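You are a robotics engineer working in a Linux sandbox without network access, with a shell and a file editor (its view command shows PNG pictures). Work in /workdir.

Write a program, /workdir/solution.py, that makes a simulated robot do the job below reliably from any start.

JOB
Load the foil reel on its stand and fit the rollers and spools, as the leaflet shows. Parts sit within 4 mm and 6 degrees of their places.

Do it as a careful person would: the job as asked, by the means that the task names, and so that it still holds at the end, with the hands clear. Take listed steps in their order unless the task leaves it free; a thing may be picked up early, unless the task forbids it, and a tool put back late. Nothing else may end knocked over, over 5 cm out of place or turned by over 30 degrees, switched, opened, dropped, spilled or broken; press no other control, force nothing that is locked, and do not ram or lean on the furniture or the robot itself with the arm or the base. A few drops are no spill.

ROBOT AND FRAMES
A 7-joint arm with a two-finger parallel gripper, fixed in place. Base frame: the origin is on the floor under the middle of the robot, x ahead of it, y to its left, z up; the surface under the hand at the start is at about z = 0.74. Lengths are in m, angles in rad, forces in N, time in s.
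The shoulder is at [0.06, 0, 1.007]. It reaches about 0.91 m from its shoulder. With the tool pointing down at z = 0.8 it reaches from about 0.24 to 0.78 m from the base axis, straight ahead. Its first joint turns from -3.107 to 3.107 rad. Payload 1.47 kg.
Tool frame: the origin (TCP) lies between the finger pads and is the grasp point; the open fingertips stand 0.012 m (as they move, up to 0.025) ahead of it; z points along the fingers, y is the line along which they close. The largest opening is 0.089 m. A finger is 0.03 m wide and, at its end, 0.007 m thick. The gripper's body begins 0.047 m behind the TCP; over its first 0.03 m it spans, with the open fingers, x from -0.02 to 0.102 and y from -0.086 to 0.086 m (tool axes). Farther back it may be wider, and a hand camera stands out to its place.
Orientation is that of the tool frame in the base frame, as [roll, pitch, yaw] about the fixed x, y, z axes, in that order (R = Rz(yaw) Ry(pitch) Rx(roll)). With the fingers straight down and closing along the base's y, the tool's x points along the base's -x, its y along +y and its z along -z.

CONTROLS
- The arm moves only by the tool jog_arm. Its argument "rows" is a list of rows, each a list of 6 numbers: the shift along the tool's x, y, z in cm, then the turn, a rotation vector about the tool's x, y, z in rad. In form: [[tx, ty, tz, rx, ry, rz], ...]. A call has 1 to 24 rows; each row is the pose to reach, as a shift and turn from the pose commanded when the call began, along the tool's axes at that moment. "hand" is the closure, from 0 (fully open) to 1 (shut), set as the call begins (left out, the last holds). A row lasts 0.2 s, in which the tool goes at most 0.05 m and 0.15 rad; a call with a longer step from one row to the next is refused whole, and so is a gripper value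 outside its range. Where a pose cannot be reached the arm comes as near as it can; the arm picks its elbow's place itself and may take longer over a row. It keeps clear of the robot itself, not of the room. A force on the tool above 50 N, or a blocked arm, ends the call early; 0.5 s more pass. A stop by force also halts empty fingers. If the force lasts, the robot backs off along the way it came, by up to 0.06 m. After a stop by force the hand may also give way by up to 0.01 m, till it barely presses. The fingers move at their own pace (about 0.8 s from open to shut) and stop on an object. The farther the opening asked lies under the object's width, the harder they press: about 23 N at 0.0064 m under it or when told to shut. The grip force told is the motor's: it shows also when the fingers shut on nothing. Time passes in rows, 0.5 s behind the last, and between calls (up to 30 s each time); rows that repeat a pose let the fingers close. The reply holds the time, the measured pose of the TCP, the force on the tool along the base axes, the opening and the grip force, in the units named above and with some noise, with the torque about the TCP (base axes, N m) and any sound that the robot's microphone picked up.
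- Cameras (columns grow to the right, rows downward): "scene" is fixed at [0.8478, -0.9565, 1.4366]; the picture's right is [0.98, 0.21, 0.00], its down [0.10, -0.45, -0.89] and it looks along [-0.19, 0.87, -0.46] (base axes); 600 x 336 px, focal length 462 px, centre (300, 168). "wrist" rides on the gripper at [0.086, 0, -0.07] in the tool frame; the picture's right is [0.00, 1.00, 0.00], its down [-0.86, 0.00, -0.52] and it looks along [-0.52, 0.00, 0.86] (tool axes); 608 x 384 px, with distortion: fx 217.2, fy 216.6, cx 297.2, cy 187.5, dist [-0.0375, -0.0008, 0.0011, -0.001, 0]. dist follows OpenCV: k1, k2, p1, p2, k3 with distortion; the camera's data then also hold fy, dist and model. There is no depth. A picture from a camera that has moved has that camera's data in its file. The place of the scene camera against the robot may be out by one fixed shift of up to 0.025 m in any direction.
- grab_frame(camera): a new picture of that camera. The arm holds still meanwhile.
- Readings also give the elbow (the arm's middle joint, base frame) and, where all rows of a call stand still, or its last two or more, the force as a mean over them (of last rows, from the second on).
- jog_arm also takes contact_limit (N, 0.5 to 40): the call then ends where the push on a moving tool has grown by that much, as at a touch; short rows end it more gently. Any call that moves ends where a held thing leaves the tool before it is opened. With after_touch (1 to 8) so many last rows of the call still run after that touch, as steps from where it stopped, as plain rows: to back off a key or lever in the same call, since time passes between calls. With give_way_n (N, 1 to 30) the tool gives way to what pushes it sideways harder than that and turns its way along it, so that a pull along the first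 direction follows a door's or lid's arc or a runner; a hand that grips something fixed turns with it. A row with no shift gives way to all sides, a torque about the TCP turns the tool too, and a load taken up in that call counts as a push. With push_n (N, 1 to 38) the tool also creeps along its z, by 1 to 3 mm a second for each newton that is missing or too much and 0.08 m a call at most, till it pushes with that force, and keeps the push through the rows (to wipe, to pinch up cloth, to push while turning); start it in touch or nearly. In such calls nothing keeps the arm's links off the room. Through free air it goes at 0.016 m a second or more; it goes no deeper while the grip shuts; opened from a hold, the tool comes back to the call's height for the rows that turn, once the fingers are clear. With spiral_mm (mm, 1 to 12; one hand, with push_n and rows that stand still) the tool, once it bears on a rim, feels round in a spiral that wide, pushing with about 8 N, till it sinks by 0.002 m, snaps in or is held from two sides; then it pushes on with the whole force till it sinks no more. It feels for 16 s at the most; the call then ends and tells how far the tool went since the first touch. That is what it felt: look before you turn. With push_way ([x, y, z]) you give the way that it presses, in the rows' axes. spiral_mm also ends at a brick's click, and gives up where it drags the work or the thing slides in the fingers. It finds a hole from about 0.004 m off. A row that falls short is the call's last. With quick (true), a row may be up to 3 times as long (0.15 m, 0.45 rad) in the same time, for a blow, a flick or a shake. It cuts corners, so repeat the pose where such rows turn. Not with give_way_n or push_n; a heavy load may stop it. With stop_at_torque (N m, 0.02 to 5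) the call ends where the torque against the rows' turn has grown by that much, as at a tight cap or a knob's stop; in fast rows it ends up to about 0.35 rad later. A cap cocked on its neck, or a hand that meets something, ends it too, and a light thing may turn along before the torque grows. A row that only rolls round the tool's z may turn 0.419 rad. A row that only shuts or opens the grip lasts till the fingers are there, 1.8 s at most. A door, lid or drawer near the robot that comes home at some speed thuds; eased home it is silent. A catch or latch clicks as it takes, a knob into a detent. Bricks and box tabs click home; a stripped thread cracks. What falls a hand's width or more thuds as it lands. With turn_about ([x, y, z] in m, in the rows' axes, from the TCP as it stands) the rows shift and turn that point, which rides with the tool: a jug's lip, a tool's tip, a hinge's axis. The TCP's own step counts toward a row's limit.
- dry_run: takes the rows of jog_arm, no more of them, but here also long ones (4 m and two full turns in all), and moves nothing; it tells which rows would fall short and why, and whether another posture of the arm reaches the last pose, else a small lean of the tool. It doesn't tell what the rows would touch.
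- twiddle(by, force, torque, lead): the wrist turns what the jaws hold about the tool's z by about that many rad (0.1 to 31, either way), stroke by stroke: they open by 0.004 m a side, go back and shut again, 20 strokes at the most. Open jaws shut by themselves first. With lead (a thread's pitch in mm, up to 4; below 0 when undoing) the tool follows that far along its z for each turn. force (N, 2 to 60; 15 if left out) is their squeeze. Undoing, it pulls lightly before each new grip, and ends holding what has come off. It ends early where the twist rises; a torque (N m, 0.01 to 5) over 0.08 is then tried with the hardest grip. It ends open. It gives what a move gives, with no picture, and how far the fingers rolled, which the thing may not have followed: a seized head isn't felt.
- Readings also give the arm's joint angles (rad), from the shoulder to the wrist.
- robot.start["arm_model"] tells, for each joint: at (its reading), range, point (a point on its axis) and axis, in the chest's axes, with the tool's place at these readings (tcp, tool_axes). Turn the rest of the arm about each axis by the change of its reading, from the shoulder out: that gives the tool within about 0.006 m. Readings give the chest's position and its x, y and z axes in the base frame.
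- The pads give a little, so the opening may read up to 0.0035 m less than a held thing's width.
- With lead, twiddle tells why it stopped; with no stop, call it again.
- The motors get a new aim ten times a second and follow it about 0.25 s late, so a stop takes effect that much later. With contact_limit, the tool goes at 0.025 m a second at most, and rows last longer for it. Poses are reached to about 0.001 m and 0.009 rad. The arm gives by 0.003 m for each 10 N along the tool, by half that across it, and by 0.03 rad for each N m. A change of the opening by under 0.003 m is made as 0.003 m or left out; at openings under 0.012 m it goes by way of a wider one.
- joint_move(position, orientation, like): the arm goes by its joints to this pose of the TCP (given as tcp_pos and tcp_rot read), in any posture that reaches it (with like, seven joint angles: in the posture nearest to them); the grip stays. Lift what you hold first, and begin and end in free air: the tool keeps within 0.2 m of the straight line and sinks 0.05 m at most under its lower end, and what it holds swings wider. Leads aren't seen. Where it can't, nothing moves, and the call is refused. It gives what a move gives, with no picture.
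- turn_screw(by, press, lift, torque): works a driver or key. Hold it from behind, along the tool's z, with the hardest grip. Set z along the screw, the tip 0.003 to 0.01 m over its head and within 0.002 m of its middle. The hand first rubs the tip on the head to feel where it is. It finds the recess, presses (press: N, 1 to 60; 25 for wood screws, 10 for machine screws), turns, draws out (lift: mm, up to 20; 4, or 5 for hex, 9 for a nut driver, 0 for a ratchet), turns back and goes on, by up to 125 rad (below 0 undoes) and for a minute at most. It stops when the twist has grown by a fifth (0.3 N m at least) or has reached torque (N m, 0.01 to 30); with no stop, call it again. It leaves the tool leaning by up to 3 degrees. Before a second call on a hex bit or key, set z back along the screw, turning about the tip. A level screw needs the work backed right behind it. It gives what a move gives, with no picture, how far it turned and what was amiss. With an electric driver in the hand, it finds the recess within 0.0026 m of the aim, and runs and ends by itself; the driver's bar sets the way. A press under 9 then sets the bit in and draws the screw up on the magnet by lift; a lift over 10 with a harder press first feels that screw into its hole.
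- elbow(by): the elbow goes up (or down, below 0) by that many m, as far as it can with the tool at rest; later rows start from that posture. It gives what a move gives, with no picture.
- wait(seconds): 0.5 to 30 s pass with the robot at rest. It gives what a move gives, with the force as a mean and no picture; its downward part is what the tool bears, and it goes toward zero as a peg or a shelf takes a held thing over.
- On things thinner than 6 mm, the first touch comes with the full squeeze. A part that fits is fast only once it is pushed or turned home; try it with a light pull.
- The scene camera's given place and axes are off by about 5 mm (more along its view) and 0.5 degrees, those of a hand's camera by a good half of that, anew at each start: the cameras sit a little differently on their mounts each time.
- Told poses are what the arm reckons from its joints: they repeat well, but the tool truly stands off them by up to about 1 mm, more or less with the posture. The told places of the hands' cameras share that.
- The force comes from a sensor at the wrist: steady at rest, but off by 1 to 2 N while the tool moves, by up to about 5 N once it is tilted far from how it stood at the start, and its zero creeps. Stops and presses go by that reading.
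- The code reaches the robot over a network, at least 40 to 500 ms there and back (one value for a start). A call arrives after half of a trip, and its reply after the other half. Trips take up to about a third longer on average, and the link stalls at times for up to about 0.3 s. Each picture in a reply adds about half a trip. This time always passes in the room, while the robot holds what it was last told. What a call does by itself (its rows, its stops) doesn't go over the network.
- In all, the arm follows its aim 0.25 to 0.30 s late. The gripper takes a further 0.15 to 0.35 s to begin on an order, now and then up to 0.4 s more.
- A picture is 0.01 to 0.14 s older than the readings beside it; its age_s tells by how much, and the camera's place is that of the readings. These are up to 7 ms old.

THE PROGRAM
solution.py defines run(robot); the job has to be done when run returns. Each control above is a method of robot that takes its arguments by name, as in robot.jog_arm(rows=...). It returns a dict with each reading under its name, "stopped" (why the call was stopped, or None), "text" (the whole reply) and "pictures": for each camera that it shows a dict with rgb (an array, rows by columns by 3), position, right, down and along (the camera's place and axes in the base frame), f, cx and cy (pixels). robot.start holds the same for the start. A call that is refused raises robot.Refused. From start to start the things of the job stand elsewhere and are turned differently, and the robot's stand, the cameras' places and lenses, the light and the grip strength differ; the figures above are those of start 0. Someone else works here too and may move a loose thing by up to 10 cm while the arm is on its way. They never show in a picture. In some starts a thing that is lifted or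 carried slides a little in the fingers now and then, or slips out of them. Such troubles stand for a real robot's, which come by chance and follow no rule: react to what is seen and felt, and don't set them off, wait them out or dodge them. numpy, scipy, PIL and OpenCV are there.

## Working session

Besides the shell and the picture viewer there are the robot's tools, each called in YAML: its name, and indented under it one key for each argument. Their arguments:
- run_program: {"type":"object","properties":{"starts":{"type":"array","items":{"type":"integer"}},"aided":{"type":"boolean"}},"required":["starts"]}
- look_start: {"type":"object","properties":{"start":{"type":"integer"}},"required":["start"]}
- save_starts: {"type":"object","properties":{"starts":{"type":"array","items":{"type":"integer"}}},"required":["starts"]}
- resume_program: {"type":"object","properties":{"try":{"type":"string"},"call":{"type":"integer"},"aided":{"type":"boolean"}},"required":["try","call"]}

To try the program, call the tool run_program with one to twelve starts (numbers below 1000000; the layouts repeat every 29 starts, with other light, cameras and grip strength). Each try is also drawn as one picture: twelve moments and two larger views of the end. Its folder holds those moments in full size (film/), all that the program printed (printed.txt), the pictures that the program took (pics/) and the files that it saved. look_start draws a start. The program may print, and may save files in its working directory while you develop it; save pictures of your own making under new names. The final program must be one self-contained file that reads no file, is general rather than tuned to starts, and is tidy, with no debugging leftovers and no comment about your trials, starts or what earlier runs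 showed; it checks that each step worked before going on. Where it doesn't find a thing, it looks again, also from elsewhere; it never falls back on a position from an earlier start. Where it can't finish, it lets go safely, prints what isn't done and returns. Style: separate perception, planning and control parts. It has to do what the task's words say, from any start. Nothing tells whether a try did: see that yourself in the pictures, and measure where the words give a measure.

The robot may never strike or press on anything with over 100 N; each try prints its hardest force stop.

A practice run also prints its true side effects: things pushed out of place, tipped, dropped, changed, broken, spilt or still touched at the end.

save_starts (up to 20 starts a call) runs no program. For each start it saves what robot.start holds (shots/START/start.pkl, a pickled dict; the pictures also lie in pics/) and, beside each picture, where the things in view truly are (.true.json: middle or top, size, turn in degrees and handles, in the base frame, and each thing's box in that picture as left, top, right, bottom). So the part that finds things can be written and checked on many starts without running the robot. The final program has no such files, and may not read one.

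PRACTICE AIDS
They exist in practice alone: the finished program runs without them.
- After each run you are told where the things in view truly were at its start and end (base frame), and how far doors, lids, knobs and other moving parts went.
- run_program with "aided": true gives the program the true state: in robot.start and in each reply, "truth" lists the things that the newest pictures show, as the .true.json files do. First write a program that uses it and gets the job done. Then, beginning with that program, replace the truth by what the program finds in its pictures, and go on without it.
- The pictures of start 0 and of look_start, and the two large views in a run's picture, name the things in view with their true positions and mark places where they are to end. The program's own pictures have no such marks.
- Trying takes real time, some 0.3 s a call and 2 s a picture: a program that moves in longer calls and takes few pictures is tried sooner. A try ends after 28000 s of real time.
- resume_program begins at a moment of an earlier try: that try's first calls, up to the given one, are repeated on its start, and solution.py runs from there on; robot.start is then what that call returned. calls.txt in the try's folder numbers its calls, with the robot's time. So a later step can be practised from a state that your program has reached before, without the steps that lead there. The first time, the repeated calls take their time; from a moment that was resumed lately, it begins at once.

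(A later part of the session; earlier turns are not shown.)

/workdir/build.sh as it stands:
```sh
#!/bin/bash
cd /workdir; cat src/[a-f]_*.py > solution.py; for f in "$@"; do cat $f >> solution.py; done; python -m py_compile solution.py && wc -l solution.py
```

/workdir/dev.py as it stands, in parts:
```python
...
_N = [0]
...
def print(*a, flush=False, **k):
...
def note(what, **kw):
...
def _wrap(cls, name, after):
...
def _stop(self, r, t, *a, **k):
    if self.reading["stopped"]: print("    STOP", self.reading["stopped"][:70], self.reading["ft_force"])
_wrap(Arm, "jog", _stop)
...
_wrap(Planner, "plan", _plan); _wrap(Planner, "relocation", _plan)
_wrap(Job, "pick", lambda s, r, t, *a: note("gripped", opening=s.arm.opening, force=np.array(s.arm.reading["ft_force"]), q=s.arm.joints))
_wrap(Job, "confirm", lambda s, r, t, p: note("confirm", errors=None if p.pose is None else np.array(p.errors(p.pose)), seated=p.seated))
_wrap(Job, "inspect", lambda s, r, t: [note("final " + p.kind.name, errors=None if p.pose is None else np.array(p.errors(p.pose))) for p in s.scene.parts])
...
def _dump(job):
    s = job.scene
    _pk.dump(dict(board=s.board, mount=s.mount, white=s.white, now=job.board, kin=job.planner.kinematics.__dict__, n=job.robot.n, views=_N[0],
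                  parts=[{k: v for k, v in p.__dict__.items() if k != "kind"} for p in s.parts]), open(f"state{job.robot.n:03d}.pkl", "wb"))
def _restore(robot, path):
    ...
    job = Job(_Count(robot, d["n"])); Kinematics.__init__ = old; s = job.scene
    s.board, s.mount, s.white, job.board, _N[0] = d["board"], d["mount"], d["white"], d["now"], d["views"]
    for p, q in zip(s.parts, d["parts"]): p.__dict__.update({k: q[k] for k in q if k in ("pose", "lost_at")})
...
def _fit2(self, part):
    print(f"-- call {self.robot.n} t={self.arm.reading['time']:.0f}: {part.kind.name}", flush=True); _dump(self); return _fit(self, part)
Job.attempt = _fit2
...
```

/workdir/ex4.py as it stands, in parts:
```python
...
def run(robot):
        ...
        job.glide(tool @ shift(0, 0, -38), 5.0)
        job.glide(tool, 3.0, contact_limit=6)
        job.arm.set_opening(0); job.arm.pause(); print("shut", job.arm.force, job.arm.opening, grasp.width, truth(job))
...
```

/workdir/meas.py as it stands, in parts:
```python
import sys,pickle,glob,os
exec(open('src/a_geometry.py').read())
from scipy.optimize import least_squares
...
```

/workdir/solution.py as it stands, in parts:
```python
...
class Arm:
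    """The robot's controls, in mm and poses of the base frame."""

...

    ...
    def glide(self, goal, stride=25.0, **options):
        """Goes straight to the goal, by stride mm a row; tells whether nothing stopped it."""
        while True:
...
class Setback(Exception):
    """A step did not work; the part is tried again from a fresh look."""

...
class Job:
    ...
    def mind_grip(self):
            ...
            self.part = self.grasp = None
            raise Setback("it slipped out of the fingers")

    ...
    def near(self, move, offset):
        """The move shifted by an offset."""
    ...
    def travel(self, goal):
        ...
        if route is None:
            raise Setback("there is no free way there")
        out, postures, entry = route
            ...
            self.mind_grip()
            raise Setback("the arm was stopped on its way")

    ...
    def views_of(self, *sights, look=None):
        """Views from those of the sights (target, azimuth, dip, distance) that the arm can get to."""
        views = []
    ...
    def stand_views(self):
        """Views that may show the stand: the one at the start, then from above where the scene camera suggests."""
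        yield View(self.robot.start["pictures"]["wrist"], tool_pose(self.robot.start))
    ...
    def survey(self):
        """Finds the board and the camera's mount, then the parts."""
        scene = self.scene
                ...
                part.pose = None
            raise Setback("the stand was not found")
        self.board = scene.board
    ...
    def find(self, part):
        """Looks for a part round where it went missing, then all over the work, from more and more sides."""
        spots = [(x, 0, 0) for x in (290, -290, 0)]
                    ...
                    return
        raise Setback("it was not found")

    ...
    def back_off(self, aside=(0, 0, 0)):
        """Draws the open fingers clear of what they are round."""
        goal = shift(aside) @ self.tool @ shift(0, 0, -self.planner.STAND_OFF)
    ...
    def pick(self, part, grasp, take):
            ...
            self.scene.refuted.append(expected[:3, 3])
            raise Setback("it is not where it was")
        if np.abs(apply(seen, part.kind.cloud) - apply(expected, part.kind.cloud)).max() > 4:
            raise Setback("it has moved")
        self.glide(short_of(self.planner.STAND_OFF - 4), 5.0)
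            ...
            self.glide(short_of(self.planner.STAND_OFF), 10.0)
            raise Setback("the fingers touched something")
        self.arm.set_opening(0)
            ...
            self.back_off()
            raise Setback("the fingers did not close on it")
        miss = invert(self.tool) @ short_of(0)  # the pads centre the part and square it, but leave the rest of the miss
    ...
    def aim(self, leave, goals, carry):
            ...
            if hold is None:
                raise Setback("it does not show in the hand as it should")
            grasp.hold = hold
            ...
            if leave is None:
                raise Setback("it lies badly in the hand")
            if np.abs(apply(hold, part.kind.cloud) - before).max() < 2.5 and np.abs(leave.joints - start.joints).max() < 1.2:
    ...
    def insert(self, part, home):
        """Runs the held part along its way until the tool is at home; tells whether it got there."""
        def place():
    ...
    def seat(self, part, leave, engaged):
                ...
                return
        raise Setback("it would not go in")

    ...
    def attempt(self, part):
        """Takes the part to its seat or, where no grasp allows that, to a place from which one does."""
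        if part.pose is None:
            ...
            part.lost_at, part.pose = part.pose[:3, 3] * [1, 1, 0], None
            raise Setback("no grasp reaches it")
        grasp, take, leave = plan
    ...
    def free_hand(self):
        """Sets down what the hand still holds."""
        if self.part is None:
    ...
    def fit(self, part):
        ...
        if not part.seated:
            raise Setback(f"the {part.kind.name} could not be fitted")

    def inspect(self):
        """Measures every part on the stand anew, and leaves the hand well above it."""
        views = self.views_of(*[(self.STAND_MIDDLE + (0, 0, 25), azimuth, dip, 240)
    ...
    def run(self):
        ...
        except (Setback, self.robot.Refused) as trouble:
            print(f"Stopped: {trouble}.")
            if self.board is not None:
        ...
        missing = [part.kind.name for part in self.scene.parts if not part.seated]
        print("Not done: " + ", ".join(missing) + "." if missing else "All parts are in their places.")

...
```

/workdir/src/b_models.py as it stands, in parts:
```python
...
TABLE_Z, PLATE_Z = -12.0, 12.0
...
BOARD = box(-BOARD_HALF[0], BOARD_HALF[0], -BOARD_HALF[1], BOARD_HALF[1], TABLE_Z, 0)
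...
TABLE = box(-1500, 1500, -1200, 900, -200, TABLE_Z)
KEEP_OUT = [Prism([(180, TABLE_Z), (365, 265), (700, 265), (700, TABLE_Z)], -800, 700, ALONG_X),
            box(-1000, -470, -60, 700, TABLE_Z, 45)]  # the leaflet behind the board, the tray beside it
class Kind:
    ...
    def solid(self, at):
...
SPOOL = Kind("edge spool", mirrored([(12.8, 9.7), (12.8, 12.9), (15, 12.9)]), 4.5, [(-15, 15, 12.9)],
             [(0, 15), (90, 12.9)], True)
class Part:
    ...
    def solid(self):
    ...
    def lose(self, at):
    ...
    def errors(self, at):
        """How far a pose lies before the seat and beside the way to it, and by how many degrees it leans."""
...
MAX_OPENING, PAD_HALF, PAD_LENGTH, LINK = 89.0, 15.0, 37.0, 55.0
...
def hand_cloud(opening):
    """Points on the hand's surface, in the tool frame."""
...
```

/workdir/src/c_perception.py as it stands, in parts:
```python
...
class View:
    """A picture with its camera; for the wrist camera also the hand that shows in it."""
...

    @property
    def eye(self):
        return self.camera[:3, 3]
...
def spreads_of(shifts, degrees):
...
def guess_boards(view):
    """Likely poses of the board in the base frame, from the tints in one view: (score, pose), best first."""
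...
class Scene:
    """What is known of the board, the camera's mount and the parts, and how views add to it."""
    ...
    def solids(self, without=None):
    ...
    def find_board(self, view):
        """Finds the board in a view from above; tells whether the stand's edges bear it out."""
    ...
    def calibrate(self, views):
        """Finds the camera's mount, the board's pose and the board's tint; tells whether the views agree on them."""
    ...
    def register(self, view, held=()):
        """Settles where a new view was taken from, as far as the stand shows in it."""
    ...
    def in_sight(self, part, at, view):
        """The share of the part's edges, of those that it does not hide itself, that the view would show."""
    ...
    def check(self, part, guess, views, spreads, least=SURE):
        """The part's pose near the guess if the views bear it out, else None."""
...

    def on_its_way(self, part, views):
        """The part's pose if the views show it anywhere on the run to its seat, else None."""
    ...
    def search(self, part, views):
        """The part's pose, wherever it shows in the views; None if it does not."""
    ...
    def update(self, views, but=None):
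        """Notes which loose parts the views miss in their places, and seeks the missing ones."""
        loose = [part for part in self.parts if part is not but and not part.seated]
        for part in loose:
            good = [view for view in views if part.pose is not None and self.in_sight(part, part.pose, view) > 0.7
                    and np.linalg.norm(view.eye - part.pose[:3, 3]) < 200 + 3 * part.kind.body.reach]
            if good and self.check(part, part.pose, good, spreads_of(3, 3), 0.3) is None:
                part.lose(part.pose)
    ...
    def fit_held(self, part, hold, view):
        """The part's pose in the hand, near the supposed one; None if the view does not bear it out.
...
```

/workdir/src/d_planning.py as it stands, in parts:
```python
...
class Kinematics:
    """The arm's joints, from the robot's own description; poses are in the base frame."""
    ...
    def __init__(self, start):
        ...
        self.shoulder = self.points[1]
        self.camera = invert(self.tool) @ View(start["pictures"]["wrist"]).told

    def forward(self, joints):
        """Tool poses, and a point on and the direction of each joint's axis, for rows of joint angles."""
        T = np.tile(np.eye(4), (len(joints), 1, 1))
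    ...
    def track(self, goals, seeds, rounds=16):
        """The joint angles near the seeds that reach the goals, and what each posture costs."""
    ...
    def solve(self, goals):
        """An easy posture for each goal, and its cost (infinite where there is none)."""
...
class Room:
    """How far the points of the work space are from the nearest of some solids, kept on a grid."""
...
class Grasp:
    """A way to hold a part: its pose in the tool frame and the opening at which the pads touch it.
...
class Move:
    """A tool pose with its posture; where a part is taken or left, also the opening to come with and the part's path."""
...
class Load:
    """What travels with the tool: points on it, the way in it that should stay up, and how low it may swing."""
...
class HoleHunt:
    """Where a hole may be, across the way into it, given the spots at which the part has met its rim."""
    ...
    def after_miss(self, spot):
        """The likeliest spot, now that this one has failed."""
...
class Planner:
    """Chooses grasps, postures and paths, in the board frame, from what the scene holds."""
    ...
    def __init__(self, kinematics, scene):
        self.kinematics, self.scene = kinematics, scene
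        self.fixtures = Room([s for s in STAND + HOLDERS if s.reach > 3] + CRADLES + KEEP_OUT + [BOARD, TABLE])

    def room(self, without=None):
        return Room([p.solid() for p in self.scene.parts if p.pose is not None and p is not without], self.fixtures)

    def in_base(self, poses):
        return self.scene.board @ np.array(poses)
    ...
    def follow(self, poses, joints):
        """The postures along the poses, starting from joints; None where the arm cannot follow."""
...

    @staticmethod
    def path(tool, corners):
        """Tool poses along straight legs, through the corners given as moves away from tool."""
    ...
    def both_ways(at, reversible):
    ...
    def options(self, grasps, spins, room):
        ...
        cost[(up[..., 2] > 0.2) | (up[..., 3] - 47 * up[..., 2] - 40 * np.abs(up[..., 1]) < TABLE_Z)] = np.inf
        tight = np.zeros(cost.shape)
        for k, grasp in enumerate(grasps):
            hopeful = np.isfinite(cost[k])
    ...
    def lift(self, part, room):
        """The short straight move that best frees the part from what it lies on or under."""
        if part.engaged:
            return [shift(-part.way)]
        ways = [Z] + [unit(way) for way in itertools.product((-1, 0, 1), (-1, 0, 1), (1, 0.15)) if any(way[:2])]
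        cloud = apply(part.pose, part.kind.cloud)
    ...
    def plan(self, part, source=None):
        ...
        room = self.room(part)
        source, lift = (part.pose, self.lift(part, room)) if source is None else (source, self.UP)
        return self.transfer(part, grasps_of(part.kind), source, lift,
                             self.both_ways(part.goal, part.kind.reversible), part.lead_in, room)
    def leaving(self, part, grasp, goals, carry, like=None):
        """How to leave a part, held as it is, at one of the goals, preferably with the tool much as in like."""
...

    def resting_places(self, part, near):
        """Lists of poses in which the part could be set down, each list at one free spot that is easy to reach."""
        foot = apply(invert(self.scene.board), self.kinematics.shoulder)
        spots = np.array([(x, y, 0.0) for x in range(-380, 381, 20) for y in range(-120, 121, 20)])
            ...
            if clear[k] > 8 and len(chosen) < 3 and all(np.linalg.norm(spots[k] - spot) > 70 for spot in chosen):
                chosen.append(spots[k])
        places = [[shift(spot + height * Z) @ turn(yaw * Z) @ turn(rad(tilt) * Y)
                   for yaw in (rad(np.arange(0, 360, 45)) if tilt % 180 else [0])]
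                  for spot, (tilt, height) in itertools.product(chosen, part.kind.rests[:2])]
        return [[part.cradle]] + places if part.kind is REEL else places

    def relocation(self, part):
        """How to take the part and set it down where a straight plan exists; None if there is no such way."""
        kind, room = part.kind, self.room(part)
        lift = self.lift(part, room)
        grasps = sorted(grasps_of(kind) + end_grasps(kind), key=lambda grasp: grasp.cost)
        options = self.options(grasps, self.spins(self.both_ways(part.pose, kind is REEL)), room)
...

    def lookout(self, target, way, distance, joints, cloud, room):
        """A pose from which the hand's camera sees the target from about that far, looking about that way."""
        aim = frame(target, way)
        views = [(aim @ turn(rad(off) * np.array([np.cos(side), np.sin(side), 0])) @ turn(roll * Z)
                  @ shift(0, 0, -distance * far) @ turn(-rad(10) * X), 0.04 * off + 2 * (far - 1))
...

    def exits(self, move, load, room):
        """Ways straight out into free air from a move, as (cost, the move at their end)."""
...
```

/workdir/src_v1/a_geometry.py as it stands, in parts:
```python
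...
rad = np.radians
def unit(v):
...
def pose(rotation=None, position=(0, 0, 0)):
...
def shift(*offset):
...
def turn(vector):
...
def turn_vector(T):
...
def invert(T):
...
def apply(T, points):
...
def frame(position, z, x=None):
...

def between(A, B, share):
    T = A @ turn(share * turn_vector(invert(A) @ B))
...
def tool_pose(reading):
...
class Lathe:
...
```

```bash
cd /workdir; export OMP_NUM_THREADS=1 OPENBLAS_NUM_THREADS=1; cat > t4.py <<'E'
from tscene import *
np.set_printoptions(precision=2,suppress=True,linewidth=200)
for i in (6,10,12,27,28,24):
    st,ts,th=load(i); sc=Scene(); sc.board=ts.board; sc.parts=ts.parts
    K=Kinematics(st); sh=apply(invert(sc.board),K.shoulder)
    p=sc.parts[5] if i!=24 else [q for q in sc.parts if q.kind is SPOOL and q.pose[0,3]>460][0]
    c=p.pose[:3,3]; out=unit((c-sh)*[1,1,0])
    print(i,'shoulder',sh,'at',c,'axis',p.pose[:3,2],'dist',np.linalg.norm(c-sh).round(),'horiz',np.linalg.norm((c-sh)[:2]).round(),'axis.out',(p.pose[:3,2]@out).round(2))
    # which pitches from vertical can reach
    res=[]
    for pitch in range(0,91,5):
        z=np.sin(rad(pitch))*out-np.cos(rad(pitch))*Z
        T=frame(c-12*z,z,out*np.cos(rad(pitch))+Z*np.sin(rad(pitch)))
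        q,cost=K.solve([sc.board@T])
        if np.isfinite(cost[0]): res.append((pitch,q[0,3].round(2)))
    print('    ',[(a,float(b)) for a,b in res])
    print('    ',[ (t['name'],t['centre'],t['yaw'],t['tilt']) for t in th if ('pin' in t['name'] if i!=24 else 'spool' in t['name'])])
E
python t4.py
```

```text
6 shoulder [-128.08 -507.68  254.9 ] at [459.39  92.65  -5.  ] axis [-0.09 -0.98 -0.16] dist 879.0 horiz 840.0 axis.out -0.76
     [(35, 0.8), (40, 0.94), (55, 1.1), (60, 1.09)]
     [('lock pin', [0.9, 0.009, 0.747], 130.0, 81)]
10 shoulder [ -77.87 -607.24  255.1 ] at [438.88  -1.39   5.  ] axis [-0.64  0.69  0.34] dist 835.0 horiz 796.0 axis.out 0.11
     [(20, 0.79), (25, 1.0), (30, 1.15), (35, 1.25), (50, 1.42), (55, 1.43)]
     [('lock pin', [0.854, 0.063, 0.757], -2.0, 110)]
12 shoulder [-127.44 -557.95  255.1 ] at [453.73  92.65  -3.  ] axis [-0.09 -1.   -0.  ] dist 910.0 horiz 872.0 axis.out -0.8
     [(45, 0.48), (65, 0.66)]
     [('lock pin', [0.931, 0.049, 0.749], 130.0, 90)]
27 shoulder [ -77.94 -457.4   255.  ] at [461.51 -94.73  -5.  ] axis [ 0.17  0.97 -0.16] dist 700.0 horiz 650.0 axis.out 0.69
     [(0, 1.37), (5, 1.51), (10, 1.63), (15, 1.74), (20, 1.83), (40, 2.06), (45, 2.09), (50, 2.1), (55, 2.1), (60, 2.08), (65, 2.05), (70, 2.01)]
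     [('lock pin', [0.698, -0.125, 0.747], -55.0, 81)]
28 shoulder [ -78.08 -557.81  255.  ] at [448.07  88.41   2.  ] axis [ 0.7  -0.55 -0.45] dist 871.0 horiz 833.0 axis.out 0.02
     [(30, 0.7), (35, 0.91), (55, 1.17), (60, 1.17)]
     [('lock pin', [0.889, 0.085, 0.754], -173.0, 63)]
24 shoulder [-177.71 -557.18  255.1 ] at [471.41  24.07   0.  ] axis [0.99 0.1  0.  ] dist 908.0 horiz 871.0 axis.out 0.81
     [(45, 0.55), (65, 0.7)]
     [('edge spool', [0.93, -0.048, 0.752], -129.0, 90), ('edge spool', [0.776, 0.25, 0.767], 11.0, 0)]
```

```bash
cd /workdir; cat > src/e_control.py <<'E'


# =============================================================================
# Control
# =============================================================================

class Setback(Exception):
    """A step did not work; the part is tried again from a fresh look."""


class Arm:
    """The robot's controls, in mm and poses of the base frame."""

    MOST_ROWS = 24

    def __init__(self, robot):
        self.robot, self.reading = robot, robot.start

    @property
    def tool(self):
        return tool_pose(self.reading)

    @property
    def joints(self):
        return np.array(self.reading["joint angles"], float)

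    @property
    def opening(self):
        return 1000 * self.reading["opening"]

    @property
    def force(self):
        return np.array(self.reading["ft_force"], float)

    def call(self, control, **arguments):
        """Uses one of the controls; tells whether the call ran to its end."""
        try:
            self.reading = control(**arguments)
        except self.robot.Refused as refusal:
            raise Setback(f"the robot refused a move ({refusal})") from refusal
        return not self.reading["stopped"]

    def jog(self, poses, **options):
        """Goes through the poses, one to a row."""
        steps = [invert(self.tool) @ at for at in poses]
        rows = [[*map(float, step[:3, 3] / 10), *map(float, turn_vector(step))] for step in steps]
        return self.call(self.robot.jog_arm, rows=rows, **options)

    def glide(self, goal, stride, **options):
        """Goes straight to the goal, by stride mm a row; tells whether nothing stopped it."""
        while True:
            start = self.tool
            way = invert(start) @ goal
            count = int(max(np.linalg.norm(way[:3, 3]) / stride, np.linalg.norm(turn_vector(way)) / 0.04)) + 1
            if not self.jog([between(start, goal, (k + 1) / count) for k in range(min(count, self.MOST_ROWS))], **options):
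                return False
            if count <= self.MOST_ROWS:
                return True
            if np.abs(self.tool - start).max() < min(stride, 0.3):
                return False

    def swing(self, goal, joints):
        orientation = Rotation.from_matrix(goal[:3, :3]).as_euler("xyz")
        return self.call(self.robot.joint_move, position=(goal[:3, 3] / 1000).tolist(), orientation=orientation.tolist(),
                         like=joints.tolist())

    def set_opening(self, opening):
        self.jog([self.tool], hand=float(np.clip(1 - opening / MAX_OPENING, 0, 1)))

    def pause(self):
        self.call(self.robot.wait, seconds=0.5)

    def view(self, opening=None):
        picture = self.robot.grab_frame(camera="wrist")["pictures"]["wrist"]
        return View(picture, self.tool, self.opening if opening is None else opening)


class Hand:
    """Moves about the board, looks, and takes and leaves parts; poses are in the board frame."""

    STIFFNESS = 6.7  # N for each mm that the arm gives sideways

    def __init__(self, arm, scene, planner):
        self.arm, self.scene, self.planner = arm, scene, planner
        self.board = None                # the board's pose by the newest view
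        self.part = self.grasp = None    # what the hand holds, and how

    # ----- moving

    @property
    def tool(self):
        return invert(self.board) @ self.arm.tool

    def cloud(self):
        cloud = hand_cloud(max(self.arm.opening, 19))
        return np.vstack([cloud, apply(self.grasp.hold, self.part.kind.cloud)]) if self.part else cloud

    def mind_grip(self):
        """Notices a part that has left the fingers, and draws them clear of wherever it went."""
        if self.part and self.arm.opening < 0.6 * self.grasp.width:
            part = self.part
            self.let_go(min(self.grasp.width + 4, MAX_OPENING))
            part.lose(part.pose)
            raise Setback("it slipped out of the fingers")

    def glide(self, tool, stride, limit):
        """Goes straight to a pose unless the push on the tool grows by the limit; tells whether it got there."""
        free = self.arm.glide(self.board @ tool, stride, **({"contact_limit": limit} if limit else {}))
        if self.part and not free:
            self.arm.pause()
        self.mind_grip()
        return free

    def step(self, tool):
        """A move of a few mm, to ease a push or to correct the aim."""
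        self.glide(tool, 1.5, None)

    def travel(self, goal):
        """Goes to the goal through free air, if it can high enough to pass over things whose place is in doubt."""
        start, room = Move(self.tool, self.arm.joints), self.planner.room()
        top = self.grasp.top if self.part else (0, 0, 0)
        routes = (self.planner.route(start, goal, Load(self.cloud(), top, floor), room)
                  for floor in self.planner.floors(self.part))
        route = next(filter(None, routes), None)
        if route is None:
            raise Setback("there is no free way there")
        out, postures, entry = route
        done = out is start or self.glide(out.tool, 5, 12)
        poses = list(self.planner.kinematics.forward(np.array(postures))[0][:-1]) + [self.board @ entry.tool]
        done = done and all(self.arm.swing(at, joints) for at, joints in zip(poses, postures))
        if not (done and (entry is goal or self.glide(goal.tool, 5, 8))):
            self.arm.pause()
            self.mind_grip()
            raise Setback("the arm was stopped on its way")

    def back_off(self, aside=(0, 0, 0)):
        """Draws the open fingers clear of what they are round."""
        goal = shift(aside) @ self.tool @ shift(0, 0, -self.planner.STAND_OFF)
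        return any(self.glide(goal, 4, limit) for limit in (8, 12, 16))

    # ----- looking

    def look(self):
        self.mind_grip()
        held = [(self.part.kind, self.grasp.hold)] if self.part else []
        view = self.scene.register(self.arm.view(self.arm.opening + (1 if self.part else 0)), held)
        self.board = view.board
        return view

    def views_of(self, *sights, look=None):
        """Views from those of the sights (target, azimuth, dip, distance) that the arm can get to."""
        views = []
        for sight in sights:
            move = self.planner.lookout(*sight, self.arm.joints, self.cloud())
            if move is not None:
                with contextlib.suppress(Setback):
                    self.travel(move)
                    views.append((look or self.look)())
        return views

    # ----- taking and leaving a part

    def close_in(self, part, move, views):
        """Comes up to the part, looks at it closely and goes on to the move; gives the pose aimed at."""
        def short_of(distance):
            return part.pose @ invert(expected) @ move.tool @ shift(0, 0, -distance)

        expected, stand_off = part.pose, self.planner.STAND_OFF
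        self.arm.set_opening(move.gape)
        self.travel(self.planner.near(move, shift(-stand_off * move.tool[:3, 2])))
        part.pose = self.scene.close_check(part, self.look(), views)
        if part.pose is None:
            part.lose(expected)
            raise Setback("it is not where it was")
        if np.abs(apply(part.pose, part.kind.cloud) - apply(expected, part.kind.cloud)).max() > 4:
            raise Setback("it has moved")
        self.glide(short_of(stand_off - 4), 3, 6)
        if not (self.glide(short_of(12), 3, 6) and self.glide(short_of(0), 1.5, 5)):
            if np.linalg.norm((self.tool - short_of(0))[:3, 3]) > 2:
                self.back_off()
                raise Setback("the fingers touched something")
            self.step(self.tool @ shift(0, 0, -0.7))
        return short_of(0)

    def pick(self, part, grasp, take, views):
        aimed = self.close_in(part, take, views)
        self.arm.set_opening(0)
        self.arm.pause()
        if abs(self.arm.opening - grasp.width + 0.7) > 3.5:
            self.arm.set_opening(take.gape)
            self.back_off()
            raise Setback("the fingers did not close on it")
        miss = invert(self.tool) @ aimed  # the pads centre the part and square it, but leave the rest of the miss
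        hold = shift(miss[:3, 3] * [1, 0, 1]) @ turn(turn_vector(miss) * Y) @ grasp.hold
        self.part, self.grasp = part, Grasp(hold, grasp.width, top=grasp.top)
        part.pose = None

    def lift(self, carry):
        gripped = self.tool
        for corner in carry:
            any(self.glide(corner @ gripped, 3, limit) for limit in (15, 20))

    def let_go(self, gape, aside=(0, 0, 0)):
        self.part.pose = self.tool @ self.grasp.hold
        self.part = self.grasp = None
        self.arm.set_opening(gape)
        self.back_off(aside)

    def aim(self, leave, goals, corner):
        """Brings the held part to a corner of its path to a goal, by how it shows in the hand; gives the move onto the goal."""
        part, grasp = self.part, self.grasp
        for _ in range(4):
            start = self.planner.near(leave, corner)
            if self.planner.is_straight_run(self.tool, self.arm.joints, start, self.cloud()):
                self.glide(start.tool, 5, 8)
            else:
                self.travel(start)
            before = apply(grasp.hold, part.kind.cloud)
            hold = self.scene.fit_held(part, grasp.hold, self.look())
            if hold is None:
                raise Setback("it does not show in the hand as it should")
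            grasp.hold = hold
            leave = self.planner.leaving(part, grasp, goals, leave.carry, leave)
            if leave is None:
                raise Setback("it lies badly in the hand")
            if np.abs(apply(hold, part.kind.cloud) - before).max() < 2.5 and angle_of(self.tool, corner @ leave.tool) < 0.3:
                return leave
        raise Setback("it does not keep still in the hand")

    def put_down(self, leave, goal):
        """Lowers the held part at the goal until it bears on the board, and lets it go."""
        above = self.planner.UP[0]
        self.travel(self.planner.near(leave, above))
        with contextlib.suppress(Setback):
            leave = self.aim(leave, [goal], above)
        if self.part:
            if self.glide(above @ leave.tool, 3, 6) and self.glide(shift(3 * Z) @ leave.tool, 2, 5):
                self.glide(shift(-9 * Z) @ leave.tool, 0.5, 2.5)
            self.let_go(leave.gape)

    def empty(self):
        """Sets down what the hand still holds."""
        part = self.part
        for places in self.planner.resting_places(part, self.tool[:3, 3]) if part else ():
            goals = [goal for place in places for goal in self.planner.both_ways(place, part.kind.reversible)]
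            leave = self.planner.leaving(part, self.grasp, goals, self.planner.UP)
            if leave is not None:
                with contextlib.suppress(Setback):
                    self.put_down(leave, leave.tool @ self.grasp.hold)
            if self.part is None:
                return
        if self.part:
            with contextlib.suppress(Setback):
                self.travel(self.planner.over_free_spot(part, self.tool, self.arm.joints))
            with contextlib.suppress(Setback):
                self.glide(shift(-300 * Z) @ self.tool, 2, 4)
                self.let_go(min(self.grasp.width + 10, MAX_OPENING))

    # ----- seating a part

    def insert(self, home):
        """Runs the held part along its way until the tool is at home; tells whether it got there."""
        def place():
            offset = self.tool[:3, 3] - home[:3, 3]
            return -offset @ way, offset - (offset @ way) * way

        part = self.part
        way, pressed = part.way, part.threaded and not part.short
        beyond = 4 if pressed else 0 if part.short else 1
        self.arm.pause()
        tare, (left, _) = self.arm.force, place()
        centre, hunt, rim, shove = np.zeros(3), None, np.inf, 12
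        for _ in range(28):
            entering = left > part.run - 36
            slow = entering or left < 12
            to = max(left - (14 if part.threaded else 7), -beyond) if slow else max(left - 45, 8)
            limit = shove if part.threaded and not entering else 6
            free = self.glide(shift(centre - to * way) @ home, 0.6 if slow else 2.5, limit)
            push, (left, beside) = (self.arm.force - tare) @ self.board[:3, :3], place()
            note("insert", left=left, free=free, push=push, beside=beside)
            resistance, blocked = -push @ way, not free or -push @ way > limit
            if (left < 2.2 and (blocked or to == -beyond)) or (left < 0.4 and not pressed):
                self.step(shift(-max(resistance, 0) / self.STIFFNESS * way) @ self.tool)
                return True
            sideways = push + resistance * way
            if np.linalg.norm(sideways) > (4 if blocked else 1.5):
                centre = beside + sideways / self.STIFFNESS
            elif blocked:
                if left < rim - 3:
                    hunt, rim = HoleHunt(centre, way, (home @ self.planner.kinematics.camera)[:3, 2]), left
                centre = hunt.after_miss(beside)
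            if blocked:
                shove = min(shove + 4, 24)
                self.step(shift(-1.5 * way) @ self.tool)
                self.step(shift(centre - (left + 4) * way) @ home)
                left, _ = place()
        any(self.glide(shift(centre - part.run * way) @ home, 2.5, limit) for limit in (15, 20, 25))
        return False

    def seat(self, leave, engaged):
        """Takes the held part to its seat, by way of its lead-in unless it is on the last run already, and lets it go."""
        part = self.part
        goals = self.planner.both_ways(part.goal, part.kind.reversible)
        inner, outer = part.lead_in[0], part.lead_in[1:]
        home = engaged and self.insert(part.home_from(self.tool @ self.grasp.hold) @ self.tool)
        for corner in () if engaged else outer[::-1]:
            leave = self.aim(leave, goals, corner)
        try:
            for _ in range(3):
                if not home:
                    leave = self.aim(leave, goals, inner)
                    self.step(inner @ leave.tool)
                    home = self.insert(leave.tool)
            if not home:
                raise Setback("it would not go in")
        except Setback:
            self.planner.shun(leave)
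            for corner in outer if self.part else ():
                self.glide(corner @ leave.tool, 5, 15)
            raise
        self.let_go(leave.gape, -2 * part.way * part.threaded)
E
cat > src/f_job.py <<'E'


# =============================================================================
# The job
# =============================================================================

class Job:
    """Finds the stand and the parts, fits them in their order and checks the result."""

    TRIES = 10
    STAND_MIDDLE = np.array([-20.0, 10.0, 30.0])

    def __init__(self, robot):
        self.robot, self.scene = robot, Scene()
        self.planner = Planner(Kinematics(robot.start), self.scene)
        self.hand = Hand(Arm(robot), self.scene, self.planner)

    # ----- finding things

    def stand_views(self):
        """Views that may show the stand: the one at the start, then from above where the scene camera suggests."""
        yield View(self.robot.start["pictures"]["wrist"], tool_pose(self.robot.start))
        for azimuth, dip in ((90, 80), (180, 60), (0, 60)):
            for _, board in guess_boards(View(self.robot.grab_frame(camera="scene")["pictures"]["scene"]))[:2]:
                self.scene.board = self.hand.board = board
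                yield from self.hand.views_of((self.STAND_MIDDLE, azimuth, dip, 350), look=self.hand.arm.view)

    def survey(self):
        """Finds the board and the camera's mount, then the parts."""
        scene, hand = self.scene, self.hand
        for part in scene.parts:
            part.pose = part.cradle
        for view in self.stand_views():
            if scene.find_board(view):
                hand.board = scene.board
                sights = [(self.STAND_MIDDLE, azimuth, dip, 220) for azimuth, dip in ((180, 42), (270, 82), (90, 50), (0, 45))]
                views = [view] + hand.views_of(*sights, look=hand.arm.view)
                if len(views) > 3 and scene.calibrate(views):
                    break
        else:
            hand.board = None
            raise Setback("the stand was not found")
        hand.board = scene.board
        views += hand.views_of(((290, 10, 0), 30, 70, 270), ((330, 10, 0), 200, 65, 270))
        for part in scene.parts:
            if part.cradle is not None:
                part.pose = scene.check(part, part.cradle, views, spreads_of(2, 2))
                part.lost_at = part.cradle[:3, 3] * [1, 1, 0]
        scene.seek_missing(views[::-1])
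        for part in scene.parts:
            if part.pose is None:
                with contextlib.suppress(Setback):
                    self.find(part)

    def find(self, part):
        """Looks for a part round where it went missing, then all over the work, from more and more sides."""
        spots = [(x, 0, 0) for x in (330, -330, 0)]
        if part.lost_at is not None:
            spots = [part.lost_at] + sorted(spots, key=lambda spot: np.linalg.norm(spot - part.lost_at))
        for sides in (((30, 70), (200, 65)), ((100, 50), (290, 65))):
            for spot in spots:
                self.scene.update(self.hand.views_of(*[(spot, azimuth, dip, 280) for azimuth, dip in sides]))
                if part.pose is not None:
                    return
        raise Setback("it was not found")

    def locate(self, part):
        """Makes sure, from some way off, where the part and its neighbours lie now; gives the views taken."""
        for _ in range(3):
            if part.pose is None:
                self.find(part)
            views = next(filter(None, map(self.hand.views_of, self.planner.sights(part))), [])
            self.scene.update(views, but=part)
            if not any(self.scene.in_sight(part, part.pose, view) > 0.4 for view in views):
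                return []
            expected = part.pose
            part.pose = self.scene.check(part, expected, views, spreads_of((4, 4, 0.4), (0.5, 2, 6)))
            if part.pose is not None:
                return views
            part.lose(expected)
            self.scene.seek_missing(views)
        raise Setback("it is not where it seemed to be")

    def confirm(self, part):
        """Sees where a part has come to rest after it was let go at its seat."""
        expected = part.pose
        part.pose = self.scene.check(part, expected, [self.hand.look()], spreads_of(2, 2))
        for azimuth, dip in ((150, 55), (60, 55)):
            if not part.seated:
                part.pose = expected
                views = self.hand.views_of((expected[:3, 3], azimuth, dip, 170))
                part.pose = self.scene.check(part, expected, views, spreads_of(3, 3))
        if part.pose is None:
            part.lose(expected)

    def inspect(self):
        """Measures every part on the stand anew, and leaves the hand well above it."""
        views = self.hand.views_of(*[(self.STAND_MIDDLE + (0, 0, 25), azimuth, dip, 240)
                                     for azimuth, dip in ((150, 50), (40, 50), (90, 75))])
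        for part in self.scene.parts:
            if any(self.scene.in_sight(part, part.seat, view) > 0.3 for view in views):
                part.pose = self.scene.check(part, part.pose, views, spreads_of(3, 3))
                if part.pose is None:
                    part.lose(part.seat)

    # ----- fitting the parts

    def attempt(self, part):
        """Takes the part to its seat or, where no grasp allows that, to a place from which one does."""
        views = self.locate(part)
        if part.seated:
            return
        engaged, straight = part.engaged, self.planner.plan(part)
        plan = straight or self.planner.relocation(part)
        if plan is None:
            part.lose(part.pose)
            raise Setback("no grasp reaches it")
        grasp, take, leave = plan
        try:
            self.hand.pick(part, grasp, take, views)
        except Setback:
            self.planner.shun(take)
            raise
        if not (straight and engaged):
            self.hand.lift(take.carry)
        if straight:
            self.hand.seat(leave, engaged)
            self.confirm(part)
        else:
            self.hand.put_down(leave, leave.tool @ grasp.hold)

    def fit(self, part):
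        for _ in range(self.TRIES):
            if part.seated:
                return
            try:
                self.attempt(part)
            except Setback as trouble:
                print(f"{part.kind.name}: {trouble}.")
                self.hand.empty()
        if not part.seated:
            raise Setback(f"the {part.kind.name} could not be fitted")

    def run(self):
        try:
            self.survey()
            for _ in range(3):
                for part in self.scene.parts:
                    self.fit(part)
                self.inspect()
                if all(part.seated for part in self.scene.parts):
                    break
        except Setback as trouble:
            print(f"Stopped: {trouble}.")
            if self.hand.board is not None:
                self.hand.views_of((self.STAND_MIDDLE, 90, 75, 300), look=self.hand.arm.pause)
        missing = [part.kind.name for part in self.scene.parts if not part.seated]
        print("Not done: " + ", ".join(missing) + "." if missing else "All parts are in their places.")


def run(robot):
    Job(robot).run()
E
python - <<'E'
s=open('src/a_geometry.py').read()
s=s.replace('''def between(A, B, share):''','''def angle_of(A, B):
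    """The angle by which one pose is turned against the other."""
    return float(np.linalg.norm(turn_vector(invert(A) @ B)))


def heading(azimuth, dip):
    return np.array([np.cos(rad(dip)) * np.cos(rad(azimuth)), np.cos(rad(dip)) * np.sin(rad(azimuth)), -np.sin(rad(dip))])


def between(A, B, share):''')
open('src/a_geometry.py','w').write(s)

s=open('src/b_models.py').read()
s=s.replace('''    @property
    def seated(self):''','''    def home_from(self, at):
        """The move along the way that takes it from a pose on its run to its goal."""
        return shift((self.errors(at)[0] - self.short) * self.way)

    @property
    def seated(self):''')
open('src/b_models.py','w').write(s)

s=open('src/c_perception.py').read()
s=s.replace('''    def on_its_way(self, part, views):''','''    def close_check(self, part, view, others):
        """The part's pose if the close view shows it about where it is thought to be, refined by the other views."""
        at = self.check(part, part.pose, [view], spreads_of((4, 4, 0.4), (0.5, 2, 6)))
        if at is None:
            self.refuted.append(part.pose[:3, 3])
            return None
        both = self.check(part, at, others + [view], spreads_of((2, 2, 1), 2)) if others else None
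        return at if both is None else both

    def on_its_way(self, part, views):''')
s=s.replace('''        """Notes which loose parts the views miss in their places, and seeks the missing ones."""
        loose = [part for part in self.parts if part is not but and not part.seated]
        for part in loose:
            good''','''        """Notes which loose parts the views miss in their places, and seeks the missing ones."""
        for part in (part for part in self.parts if part is not but and not part.seated):
            good''')
s=s.replace('''        for part in loose:
            if part.pose is None:
                part.pose = self.search(part, views)
''','''        self.seek_missing(views)

    def seek_missing(self, views):
        for part in self.parts:
            if part.pose is None and part.lost_at is not None and np.linalg.norm((part.lost_at - part.seat[:3, 3])[:2]) < part.run + 20:
                part.pose = self.on_its_way(part, views)
            if part.pose is None:
                part.pose = self.search(part, views)
''')
open('src/c_perception.py','w').write(s)

s=open('src/d_planning.py').read()
s=s.replace('''CRADLES + KEEP_OUT + [BOARD, TABLE])
''','''CRADLES + KEEP_OUT + [BOARD, TABLE])
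        self.shunned = []  # tool poses at which a part could not be taken or left

    def shun(self, move):
        self.shunned.append(move.tool)
''')
s=s.replace('''    @staticmethod
    def path(tool, corners):''','''    def near(self, move, corner):
        """The move that lies off another by corner."""
        tool = corner @ move.tool
        return Move(tool, self.kinematics.track(self.in_base([tool]), [move.joints])[0][0])

    @staticmethod
    def path(tool, corners):''')
s=s.replace('''        tight = np.zeros(cost.shape)
''','''        for tool in self.shunned:
            cost += 1.5 * (np.abs((tools - tool) * [1, 1, 1, 0.02]).max((-2, -1)) < 0.3)
        tight = np.zeros(cost.shape)
''')
s=s.replace('''        if part.engaged:
            return [shift(-part.way)]
        ways =''','''        if part.engaged:
            return [shift((part.errors(part.pose)[0] - part.run) * part.way)]
        ways =''')
s=s.replace('''        source, lift = (part.pose, self.lift(part, room)) if source is None else (source, self.UP)
''','''        if source is not None:
            lift = self.UP
        else:
            source, lift = part.pose, [part.home_from(part.pose)] if part.engaged else self.lift(part, room)
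''')
s=s.replace('''    def resting_places(self, part, near):
        """Lists of poses in which the part could be set down, each list at one free spot that is easy to reach."""
        foot''','''    def free_spots(self, part, near):
        """A few spots on the board that have room for the part and are easy to reach, best first."""
        foot''')
s=s.replace('''                chosen.append(spots[k])
        places =''','''                chosen.append(spots[k])
        return chosen

    def over_free_spot(self, part, tool, joints):
        """A move that takes the tool, turned as it is, to well above a free spot."""
        spots = self.free_spots(part, tool[:3, 3]) or [tool[:3, 3]]
        return self.near(Move(tool, joints), shift(spots[0] + (2 * part.kind.body.reach + 40) * Z - tool[:3, 3]))

    def resting_places(self, part, near):
        """Lists of poses in which the part could be set down, each list at one free spot."""
        places =''')
s=s.replace("itertools.product(chosen, part.kind.rests[:2])]","itertools.product(self.free_spots(part, near), part.kind.rests[:2])]")
s=s.replace('''    def lookout(self, target, way, distance, joints, cloud, room):
        """A pose from which the hand's camera sees the target from about that far, looking about that way."""
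        aim = frame(target, way)
''','''    def sights(self, part):
        """Sights (target, azimuth, dip, distance) of the whole part, slantwise to its axis, the most open ones first."""
        target, distance = part.pose[:3, 3], 130 + 1.5 * part.kind.body.reach
        outward = unit(target - apply(invert(self.scene.board), self.kinematics.shoulder))
        points, hiders = apply(part.pose, part.kind.cloud[::3]), self.scene.solids(part) + [BOARD]

        def merit(way):
            hidden = np.any([solid.hides(target - distance * heading(*way), points) for solid in hiders], 0)
            return 0.15 * heading(*way) @ outward - 0.002 * way[1] - hidden.mean()

        axis = np.degrees(np.arctan2(part.pose[1, 2], part.pose[0, 2]))
        ways = sorted(itertools.product(axis + np.arange(45, 360, 90), (55, 75)), key=merit, reverse=True)
        return [(target, azimuth, dip, distance) for azimuth, dip in ways[:4]]

    def lookout(self, target, azimuth, dip, distance, joints, cloud):
        """A pose from which the hand's camera sees the target from about that far, looking about that way."""
        aim, room = frame(target, heading(azimuth, dip)), self.room()
''')
s=s.replace('''    def exits(self, move, load, room):''','''    def floors(self, held):
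        """How low the hand may swing: clear of loose parts wherever they may be, else of the missing ones, else at all."""
        loose = [part for part in self.scene.parts if part is not held and not part.seated]
        missing = [part for part in loose if part.pose is None]
        return sorted({max([2 * part.kind.radius + 15 for part in parts], default=TABLE_Z)
                       for parts in ([] if held else loose, missing, [])}, reverse=True)

    def is_straight_run(self, tool, joints, goal, cloud):
        """Whether the tool may go straight from where it is to a goal close by."""
        if angle_of(tool, goal.tool) > 0.45 or np.linalg.norm((goal.tool - tool)[:3, 3]) > 150:
            return False
        poses = self.path(tool, [goal.tool @ invert(tool)])
        gaps = self.room().gaps(cloud, poses)
        return gaps.min() > min(gaps[0] - 0.5, gaps[-1] - 0.5, 3) and self.follow(poses, joints) is not None

    def exits(self, move, load, room):''')
open('src/d_planning.py','w').write(s)

s=open('dev.py').read()
s=s.replace('''_wrap(Job, "pick",''','''_wrap(Hand, "pick",''')
s=s.replace("now=job.board","now=job.hand.board").replace("job.board, _N[0]","job.hand.board, _N[0]").replace("self.arm.reading['time']:.0f}: {part","self.hand.arm.reading['time']:.0f}: {part")
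s=s.replace('''_wrap(Job, "confirm"''','''_wrap(Planner, "route", lambda s, r, t, a, b, load, room: (r is None or t > 2) and note("route", found=r is not None, floor=load.floor, t=t))
_wrap(Job, "confirm"''')
open('dev.py','w').write(s)
E
./build.sh dev.py; grep -n "def room" -A3 src/d_planning.py
```

```text
2044 solution.py
256:    def room(self, without=None):
257-        return Room([p.solid() for p in self.scene.parts if p.pose is not None and p is not without], self.fixtures)
258-
259-    def in_base(self, poses):
```

```bash
cd /workdir; export OMP_NUM_THREADS=1 OPENBLAS_NUM_THREADS=1; python - <<'E'
s=open('src/d_planning.py').read()
s=s.replace('''        return Room([p.solid() for p in self.scene.parts if p.pose is not None and p is not without], self.fixtures)
''','''        """The fixtures with all the parts whose places are known, but one."""
        parts = [part for part in self.scene.parts if part.pose is not None and part is not without]
        state = [(part.kind, part.pose.tobytes()) for part in parts]
        if state != self.last_room[0]:
            self.last_room = state, Room([part.solid() for part in parts], self.fixtures)
        return self.last_room[1]
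''')
s=s.replace('''        self.shunned = []  #''','''        self.last_room = [], self.fixtures
        self.shunned = []  #''')
open('src/d_planning.py','w').write(s)
s=open('src/f_job.py').read()
s=s.replace('''        try:
            self.hand.pick(part, grasp, take, views)
        except Setback:
            self.planner.shun(take)
            raise
''','''        self.hand.pick(part, grasp, take, views)
''')
open('src/f_job.py','w').write(s)
s=open('src/e_control.py').read()
s=s.replace('''        self.travel(self.planner.near(move, shift(-stand_off * move.tool[:3, 2])))
''','''        with self.shunning(move):
            self.travel(self.planner.near(move, shift(-stand_off * move.tool[:3, 2])))
''')
s=s.replace('''                self.back_off()
                raise Setback("the fingers touched something")''','''                self.back_off()
                self.planner.shun(move)
                raise Setback("the fingers touched something")''')
s=s.replace('''            self.back_off()
            raise Setback("the fingers did not close on it")''','''            self.back_off()
            self.planner.shun(take)
            raise Setback("the fingers did not close on it")''')
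s=s.replace('''        with self.shunning(move):
            self.travel(self.planner.near(move, shift(-stand_off * move.tool[:3, 2])))
''','''        try:
            self.travel(self.planner.near(move, shift(-stand_off * move.tool[:3, 2])))
        except Setback:
            self.planner.shun(move)
            raise
''')
s=s.replace('''        except Setback:
            self.planner.shun(leave)
            for corner in outer if self.part else ():
                self.glide(corner @ leave.tool, 5, 15)
            raise''','''        except Setback:
            if self.part:
                self.planner.shun(leave)
                for corner in outer:
                    self.glide(corner @ leave.tool, 5, 15)
            raise''')
open('src/e_control.py','w').write(s)
E
./build.sh dev.py; python -m pyflakes solution.py 2>&1 | head
```

```text
2053 solution.py
python3.13: No module named pyflakes
```

run_program:
  starts: [58,60,62,65]

```text
start 58: the program ran to its end; ended at 1480 s after 743 calls; force stops 0; side effects: none; picture: runs/016_start58/film.png
truly, at the start (base frame, m): cork brake disc middle [0.376, 0.257, 0.782], turned 45.0 degrees; core cone middle [0.477, 0.4, 0.806], turned 100.0 degrees; core cone middle [0.767, -0.11, 0.806], turned 170.0 degrees; narrow foil reel middle [0.384, 0.49, 0.812], turned 45.0 degrees; brass collar middle [0.689, -0.053, 0.771], turned 45.0 degrees; lock pin middle [0.773, 0.085, 0.761], turned -154.0 degrees; guide roller middle [0.308, 0.393, 0.763], turned -135.0 degrees; edge spool middle [0.834, -0.145, 0.767], turned -116.0 degrees; guide roller middle [0.262, 0.347, 0.763], turned -135.0 degrees; edge spool middle [0.844, -0.052, 0.767], turned 24.0 degrees; reel stand middle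 [0.573, 0.219, 0.816], turned -45.0 degrees; reel parts board middle [0.58, 0.198, 0.759], turned -45.0 degrees
truly, at the end (base frame, m): cork brake disc middle [0.558, 0.333, 0.846], turned 45.0 degrees; core cone middle [0.587, 0.304, 0.846], turned -117.0 degrees; core cone middle [0.766, -0.111, 0.806], turned -140.0 degrees; narrow foil reel middle [0.384, 0.49, 0.812], turned 45.0 degrees; brass collar middle [0.689, -0.053, 0.771], turned 45.0 degrees; lock pin middle [0.773, 0.086, 0.761], turned -154.0 degrees; guide roller middle [0.308, 0.393, 0.763], turned -135.0 degrees; edge spool middle [0.834, -0.145, 0.767], turned -116.0 degrees; guide roller middle [0.262, 0.347, 0.763], turned -135.0 degrees; edge spool middle [0.844, -0.052, 0.767], turned 24.0 degrees; reel stand middle [0.573, 0.219, 0.816], turned -45.0 degrees; reel parts board middle [0.58, 0.198, 0.759], turned -45.0 degrees
foil reel: it was not found.
foil reel: it was not found.
foil reel: it was not found.
foil reel: it was not found.
foil reel: it was not found.
foil reel: it was not found.
foil reel: it was not found.
foil reel: it was not found.
foil reel: it was not found.
foil reel: it was not found.
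Stopped: the foil reel could not be fitted.
Not done: foil reel, core cone, brass collar, lock pin, guide roller, guide roller, edge spool, edge spool.

start 60: the program ran to its end; ended at 1813 s after 756 calls; force stops 0; side effects: none; picture: runs/016_start60/film.png
truly, at the start (base frame, m): cork brake disc middle [0.341, 0.222, 0.782], turned 45.0 degrees; core cone middle [0.442, 0.364, 0.806], turned 99.0 degrees; core cone middle [0.732, -0.145, 0.806], turned 171.0 degrees; narrow foil reel middle [0.348, 0.454, 0.812], turned 45.0 degrees; brass collar middle [0.654, -0.088, 0.771], turned 45.0 degrees; lock pin middle [0.662, -0.021, 0.761], turned 155.0 degrees; guide roller middle [0.273, 0.358, 0.763], turned -135.0 degrees; edge spool middle [0.817, -0.086, 0.767], turned 166.0 degrees; guide roller middle [0.227, 0.312, 0.763], turned -135.0 degrees; edge spool middle [0.884, -0.02, 0.767], turned 81.0 degrees; reel stand middle [0.537, 0.184, 0.816], turned -45.0 degrees; reel parts board middle [0.544, 0.163, 0.759], turned -45.0 degrees
truly, at the end (base frame, m): cork brake disc middle [0.525, 0.295, 0.847], turned 46.0 degrees; core cone middle [0.652, 0.296, 0.792], turned -63.0 degrees; core cone middle [0.732, -0.146, 0.806], turned -152.0 degrees; narrow foil reel middle [0.348, 0.454, 0.812], turned 45.0 degrees; brass collar middle [0.654, -0.088, 0.771], turned 45.0 degrees; lock pin middle [0.662, -0.021, 0.761], turned 155.0 degrees; guide roller middle [0.273, 0.358, 0.763], turned -135.0 degrees; edge spool middle [0.817, -0.086, 0.767], turned 166.0 degrees; guide roller middle [0.227, 0.312, 0.763], turned -135.0 degrees; edge spool middle [0.884, -0.02, 0.767], turned 81.0 degrees; reel stand middle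 [0.537, 0.184, 0.816], turned -45.0 degrees; reel parts board middle [0.544, 0.163, 0.759], turned -45.0 degrees; reel stand leaflet middle [0.898, 0.29, 0.873], turned -52.0 degrees
core cone: it slipped out of the fingers.
core cone: it was not found.
core cone: it was not found.
core cone: it was not found.
core cone: it is not where it seemed to be.
core cone: it was not found.
core cone: it was not found.
core cone: it is not where it seemed to be.
core cone: it was not found.
core cone: it is not where it seemed to be.
Stopped: the core cone could not be fitted.
Not done: core cone, foil reel, core cone, brass collar, lock pin, guide roller, guide roller, edge spool, edge spool.

start 62: the program ran to its end; ended at 1473 s after 697 calls; force stops 0; side effects: none; picture: runs/016_start62/film.png
truly, at the start (base frame, m): cork brake disc middle [0.306, 0.257, 0.782], turned 45.0 degrees; core cone middle [0.406, 0.4, 0.806], turned 100.0 degrees; core cone middle [0.697, -0.11, 0.806], turned 170.0 degrees; narrow foil reel middle [0.313, 0.49, 0.812], turned 45.0 degrees; brass collar middle [0.619, -0.053, 0.771], turned 45.0 degrees; lock pin middle [0.767, 0.013, 0.761], turned -64.0 degrees; guide roller middle [0.237, 0.393, 0.763], turned -135.0 degrees; edge spool middle [0.827, -0.165, 0.752], turned -129.0 degrees; guide roller middle [0.191, 0.347, 0.763], turned -135.0 degrees; edge spool middle [0.789, -0.079, 0.767], turned 86.0 degrees; reel stand middle [0.502, 0.219, 0.816], turned -45.0 degrees; reel parts board middle [0.509, 0.198, 0.759], turned -45.0 degrees
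truly, at the end (base frame, m): cork brake disc middle [0.487, 0.333, 0.847], turned -135.0 degrees; core cone middle [0.516, 0.304, 0.847], turned 44.0 degrees; core cone middle [0.696, -0.11, 0.806], turned -145.0 degrees; narrow foil reel middle [0.313, 0.49, 0.812], turned 45.0 degrees; brass collar middle [0.619, -0.053, 0.771], turned 45.0 degrees; lock pin middle [0.767, 0.013, 0.761], turned -64.0 degrees; guide roller middle [0.237, 0.393, 0.763], turned -135.0 degrees; edge spool middle [0.827, -0.165, 0.752], turned -129.0 degrees; guide roller middle [0.191, 0.347, 0.763], turned -135.0 degrees; edge spool middle [0.789, -0.079, 0.767], turned 86.0 degrees; reel stand middle [0.502, 0.219, 0.816], turned -45.0 degrees; reel parts board middle [0.509, 0.198, 0.759], turned -45.0 degrees
foil reel: it was not found.
foil reel: it was not found.
foil reel: it was not found.
foil reel: it was not found.
foil reel: it was not found.
foil reel: it was not found.
foil reel: it was not found.
foil reel: it was not found.
foil reel: it was not found.
foil reel: it was not found.
Stopped: the foil reel could not be fitted.
Not done: foil reel, core cone, brass collar, lock pin, guide roller, guide roller, edge spool, edge spool.

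start 65: the program ran to its end; ended at 1279 s after 731 calls; force stops 0; side effects: none; picture: runs/016_start65/film.png
truly, at the start (base frame, m): cork brake disc middle [0.341, 0.364, 0.782], turned 45.0 degrees; core cone middle [0.442, 0.506, 0.806], turned 100.0 degrees; core cone middle [0.732, -0.004, 0.806], turned 170.0 degrees; narrow foil reel middle [0.348, 0.596, 0.812], turned 45.0 degrees; brass collar middle [0.654, 0.053, 0.771], turned 45.0 degrees; lock pin middle [0.691, 0.221, 0.761], turned 138.0 degrees; guide roller middle [0.273, 0.499, 0.763], turned -135.0 degrees; edge spool middle [0.777, 0.101, 0.767], turned 102.0 degrees; guide roller middle [0.227, 0.453, 0.763], turned -135.0 degrees; edge spool middle [0.853, 0.184, 0.767], turned -51.0 degrees; reel stand middle [0.537, 0.325, 0.816], turned -45.0 degrees; reel parts board middle [0.544, 0.304, 0.759], turned -45.0 degrees
truly, at the end (base frame, m): cork brake disc middle [0.523, 0.439, 0.846], turned -135.0 degrees; core cone middle [0.551, 0.41, 0.846], turned 38.0 degrees; core cone middle [0.731, -0.005, 0.806], turned -140.0 degrees; narrow foil reel middle [0.348, 0.596, 0.812], turned 45.0 degrees; brass collar middle [0.654, 0.053, 0.771], turned 45.0 degrees; lock pin middle [0.691, 0.221, 0.761], turned 138.0 degrees; guide roller middle [0.273, 0.499, 0.763], turned -135.0 degrees; edge spool middle [0.777, 0.101, 0.767], turned 102.0 degrees; guide roller middle [0.227, 0.453, 0.763], turned -135.0 degrees; edge spool middle [0.853, 0.184, 0.767], turned -51.0 degrees; reel stand middle [0.537, 0.325, 0.816], turned -45.0 degrees; reel parts board middle [0.544, 0.304, 0.759], turned -45.0 degrees
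foil reel: it was not found.
foil reel: it was not found.
foil reel: it was not found.
foil reel: it was not found.
foil reel: it was not found.
foil reel: it was not found.
foil reel: it was not found.
foil reel: it was not found.
foil reel: it was not found.
foil reel: it was not found.
Stopped: the foil reel could not be fitted.
Not done: foil reel, core cone, brass collar, lock pin, guide roller, guide roller, edge spool, edge spool.
```

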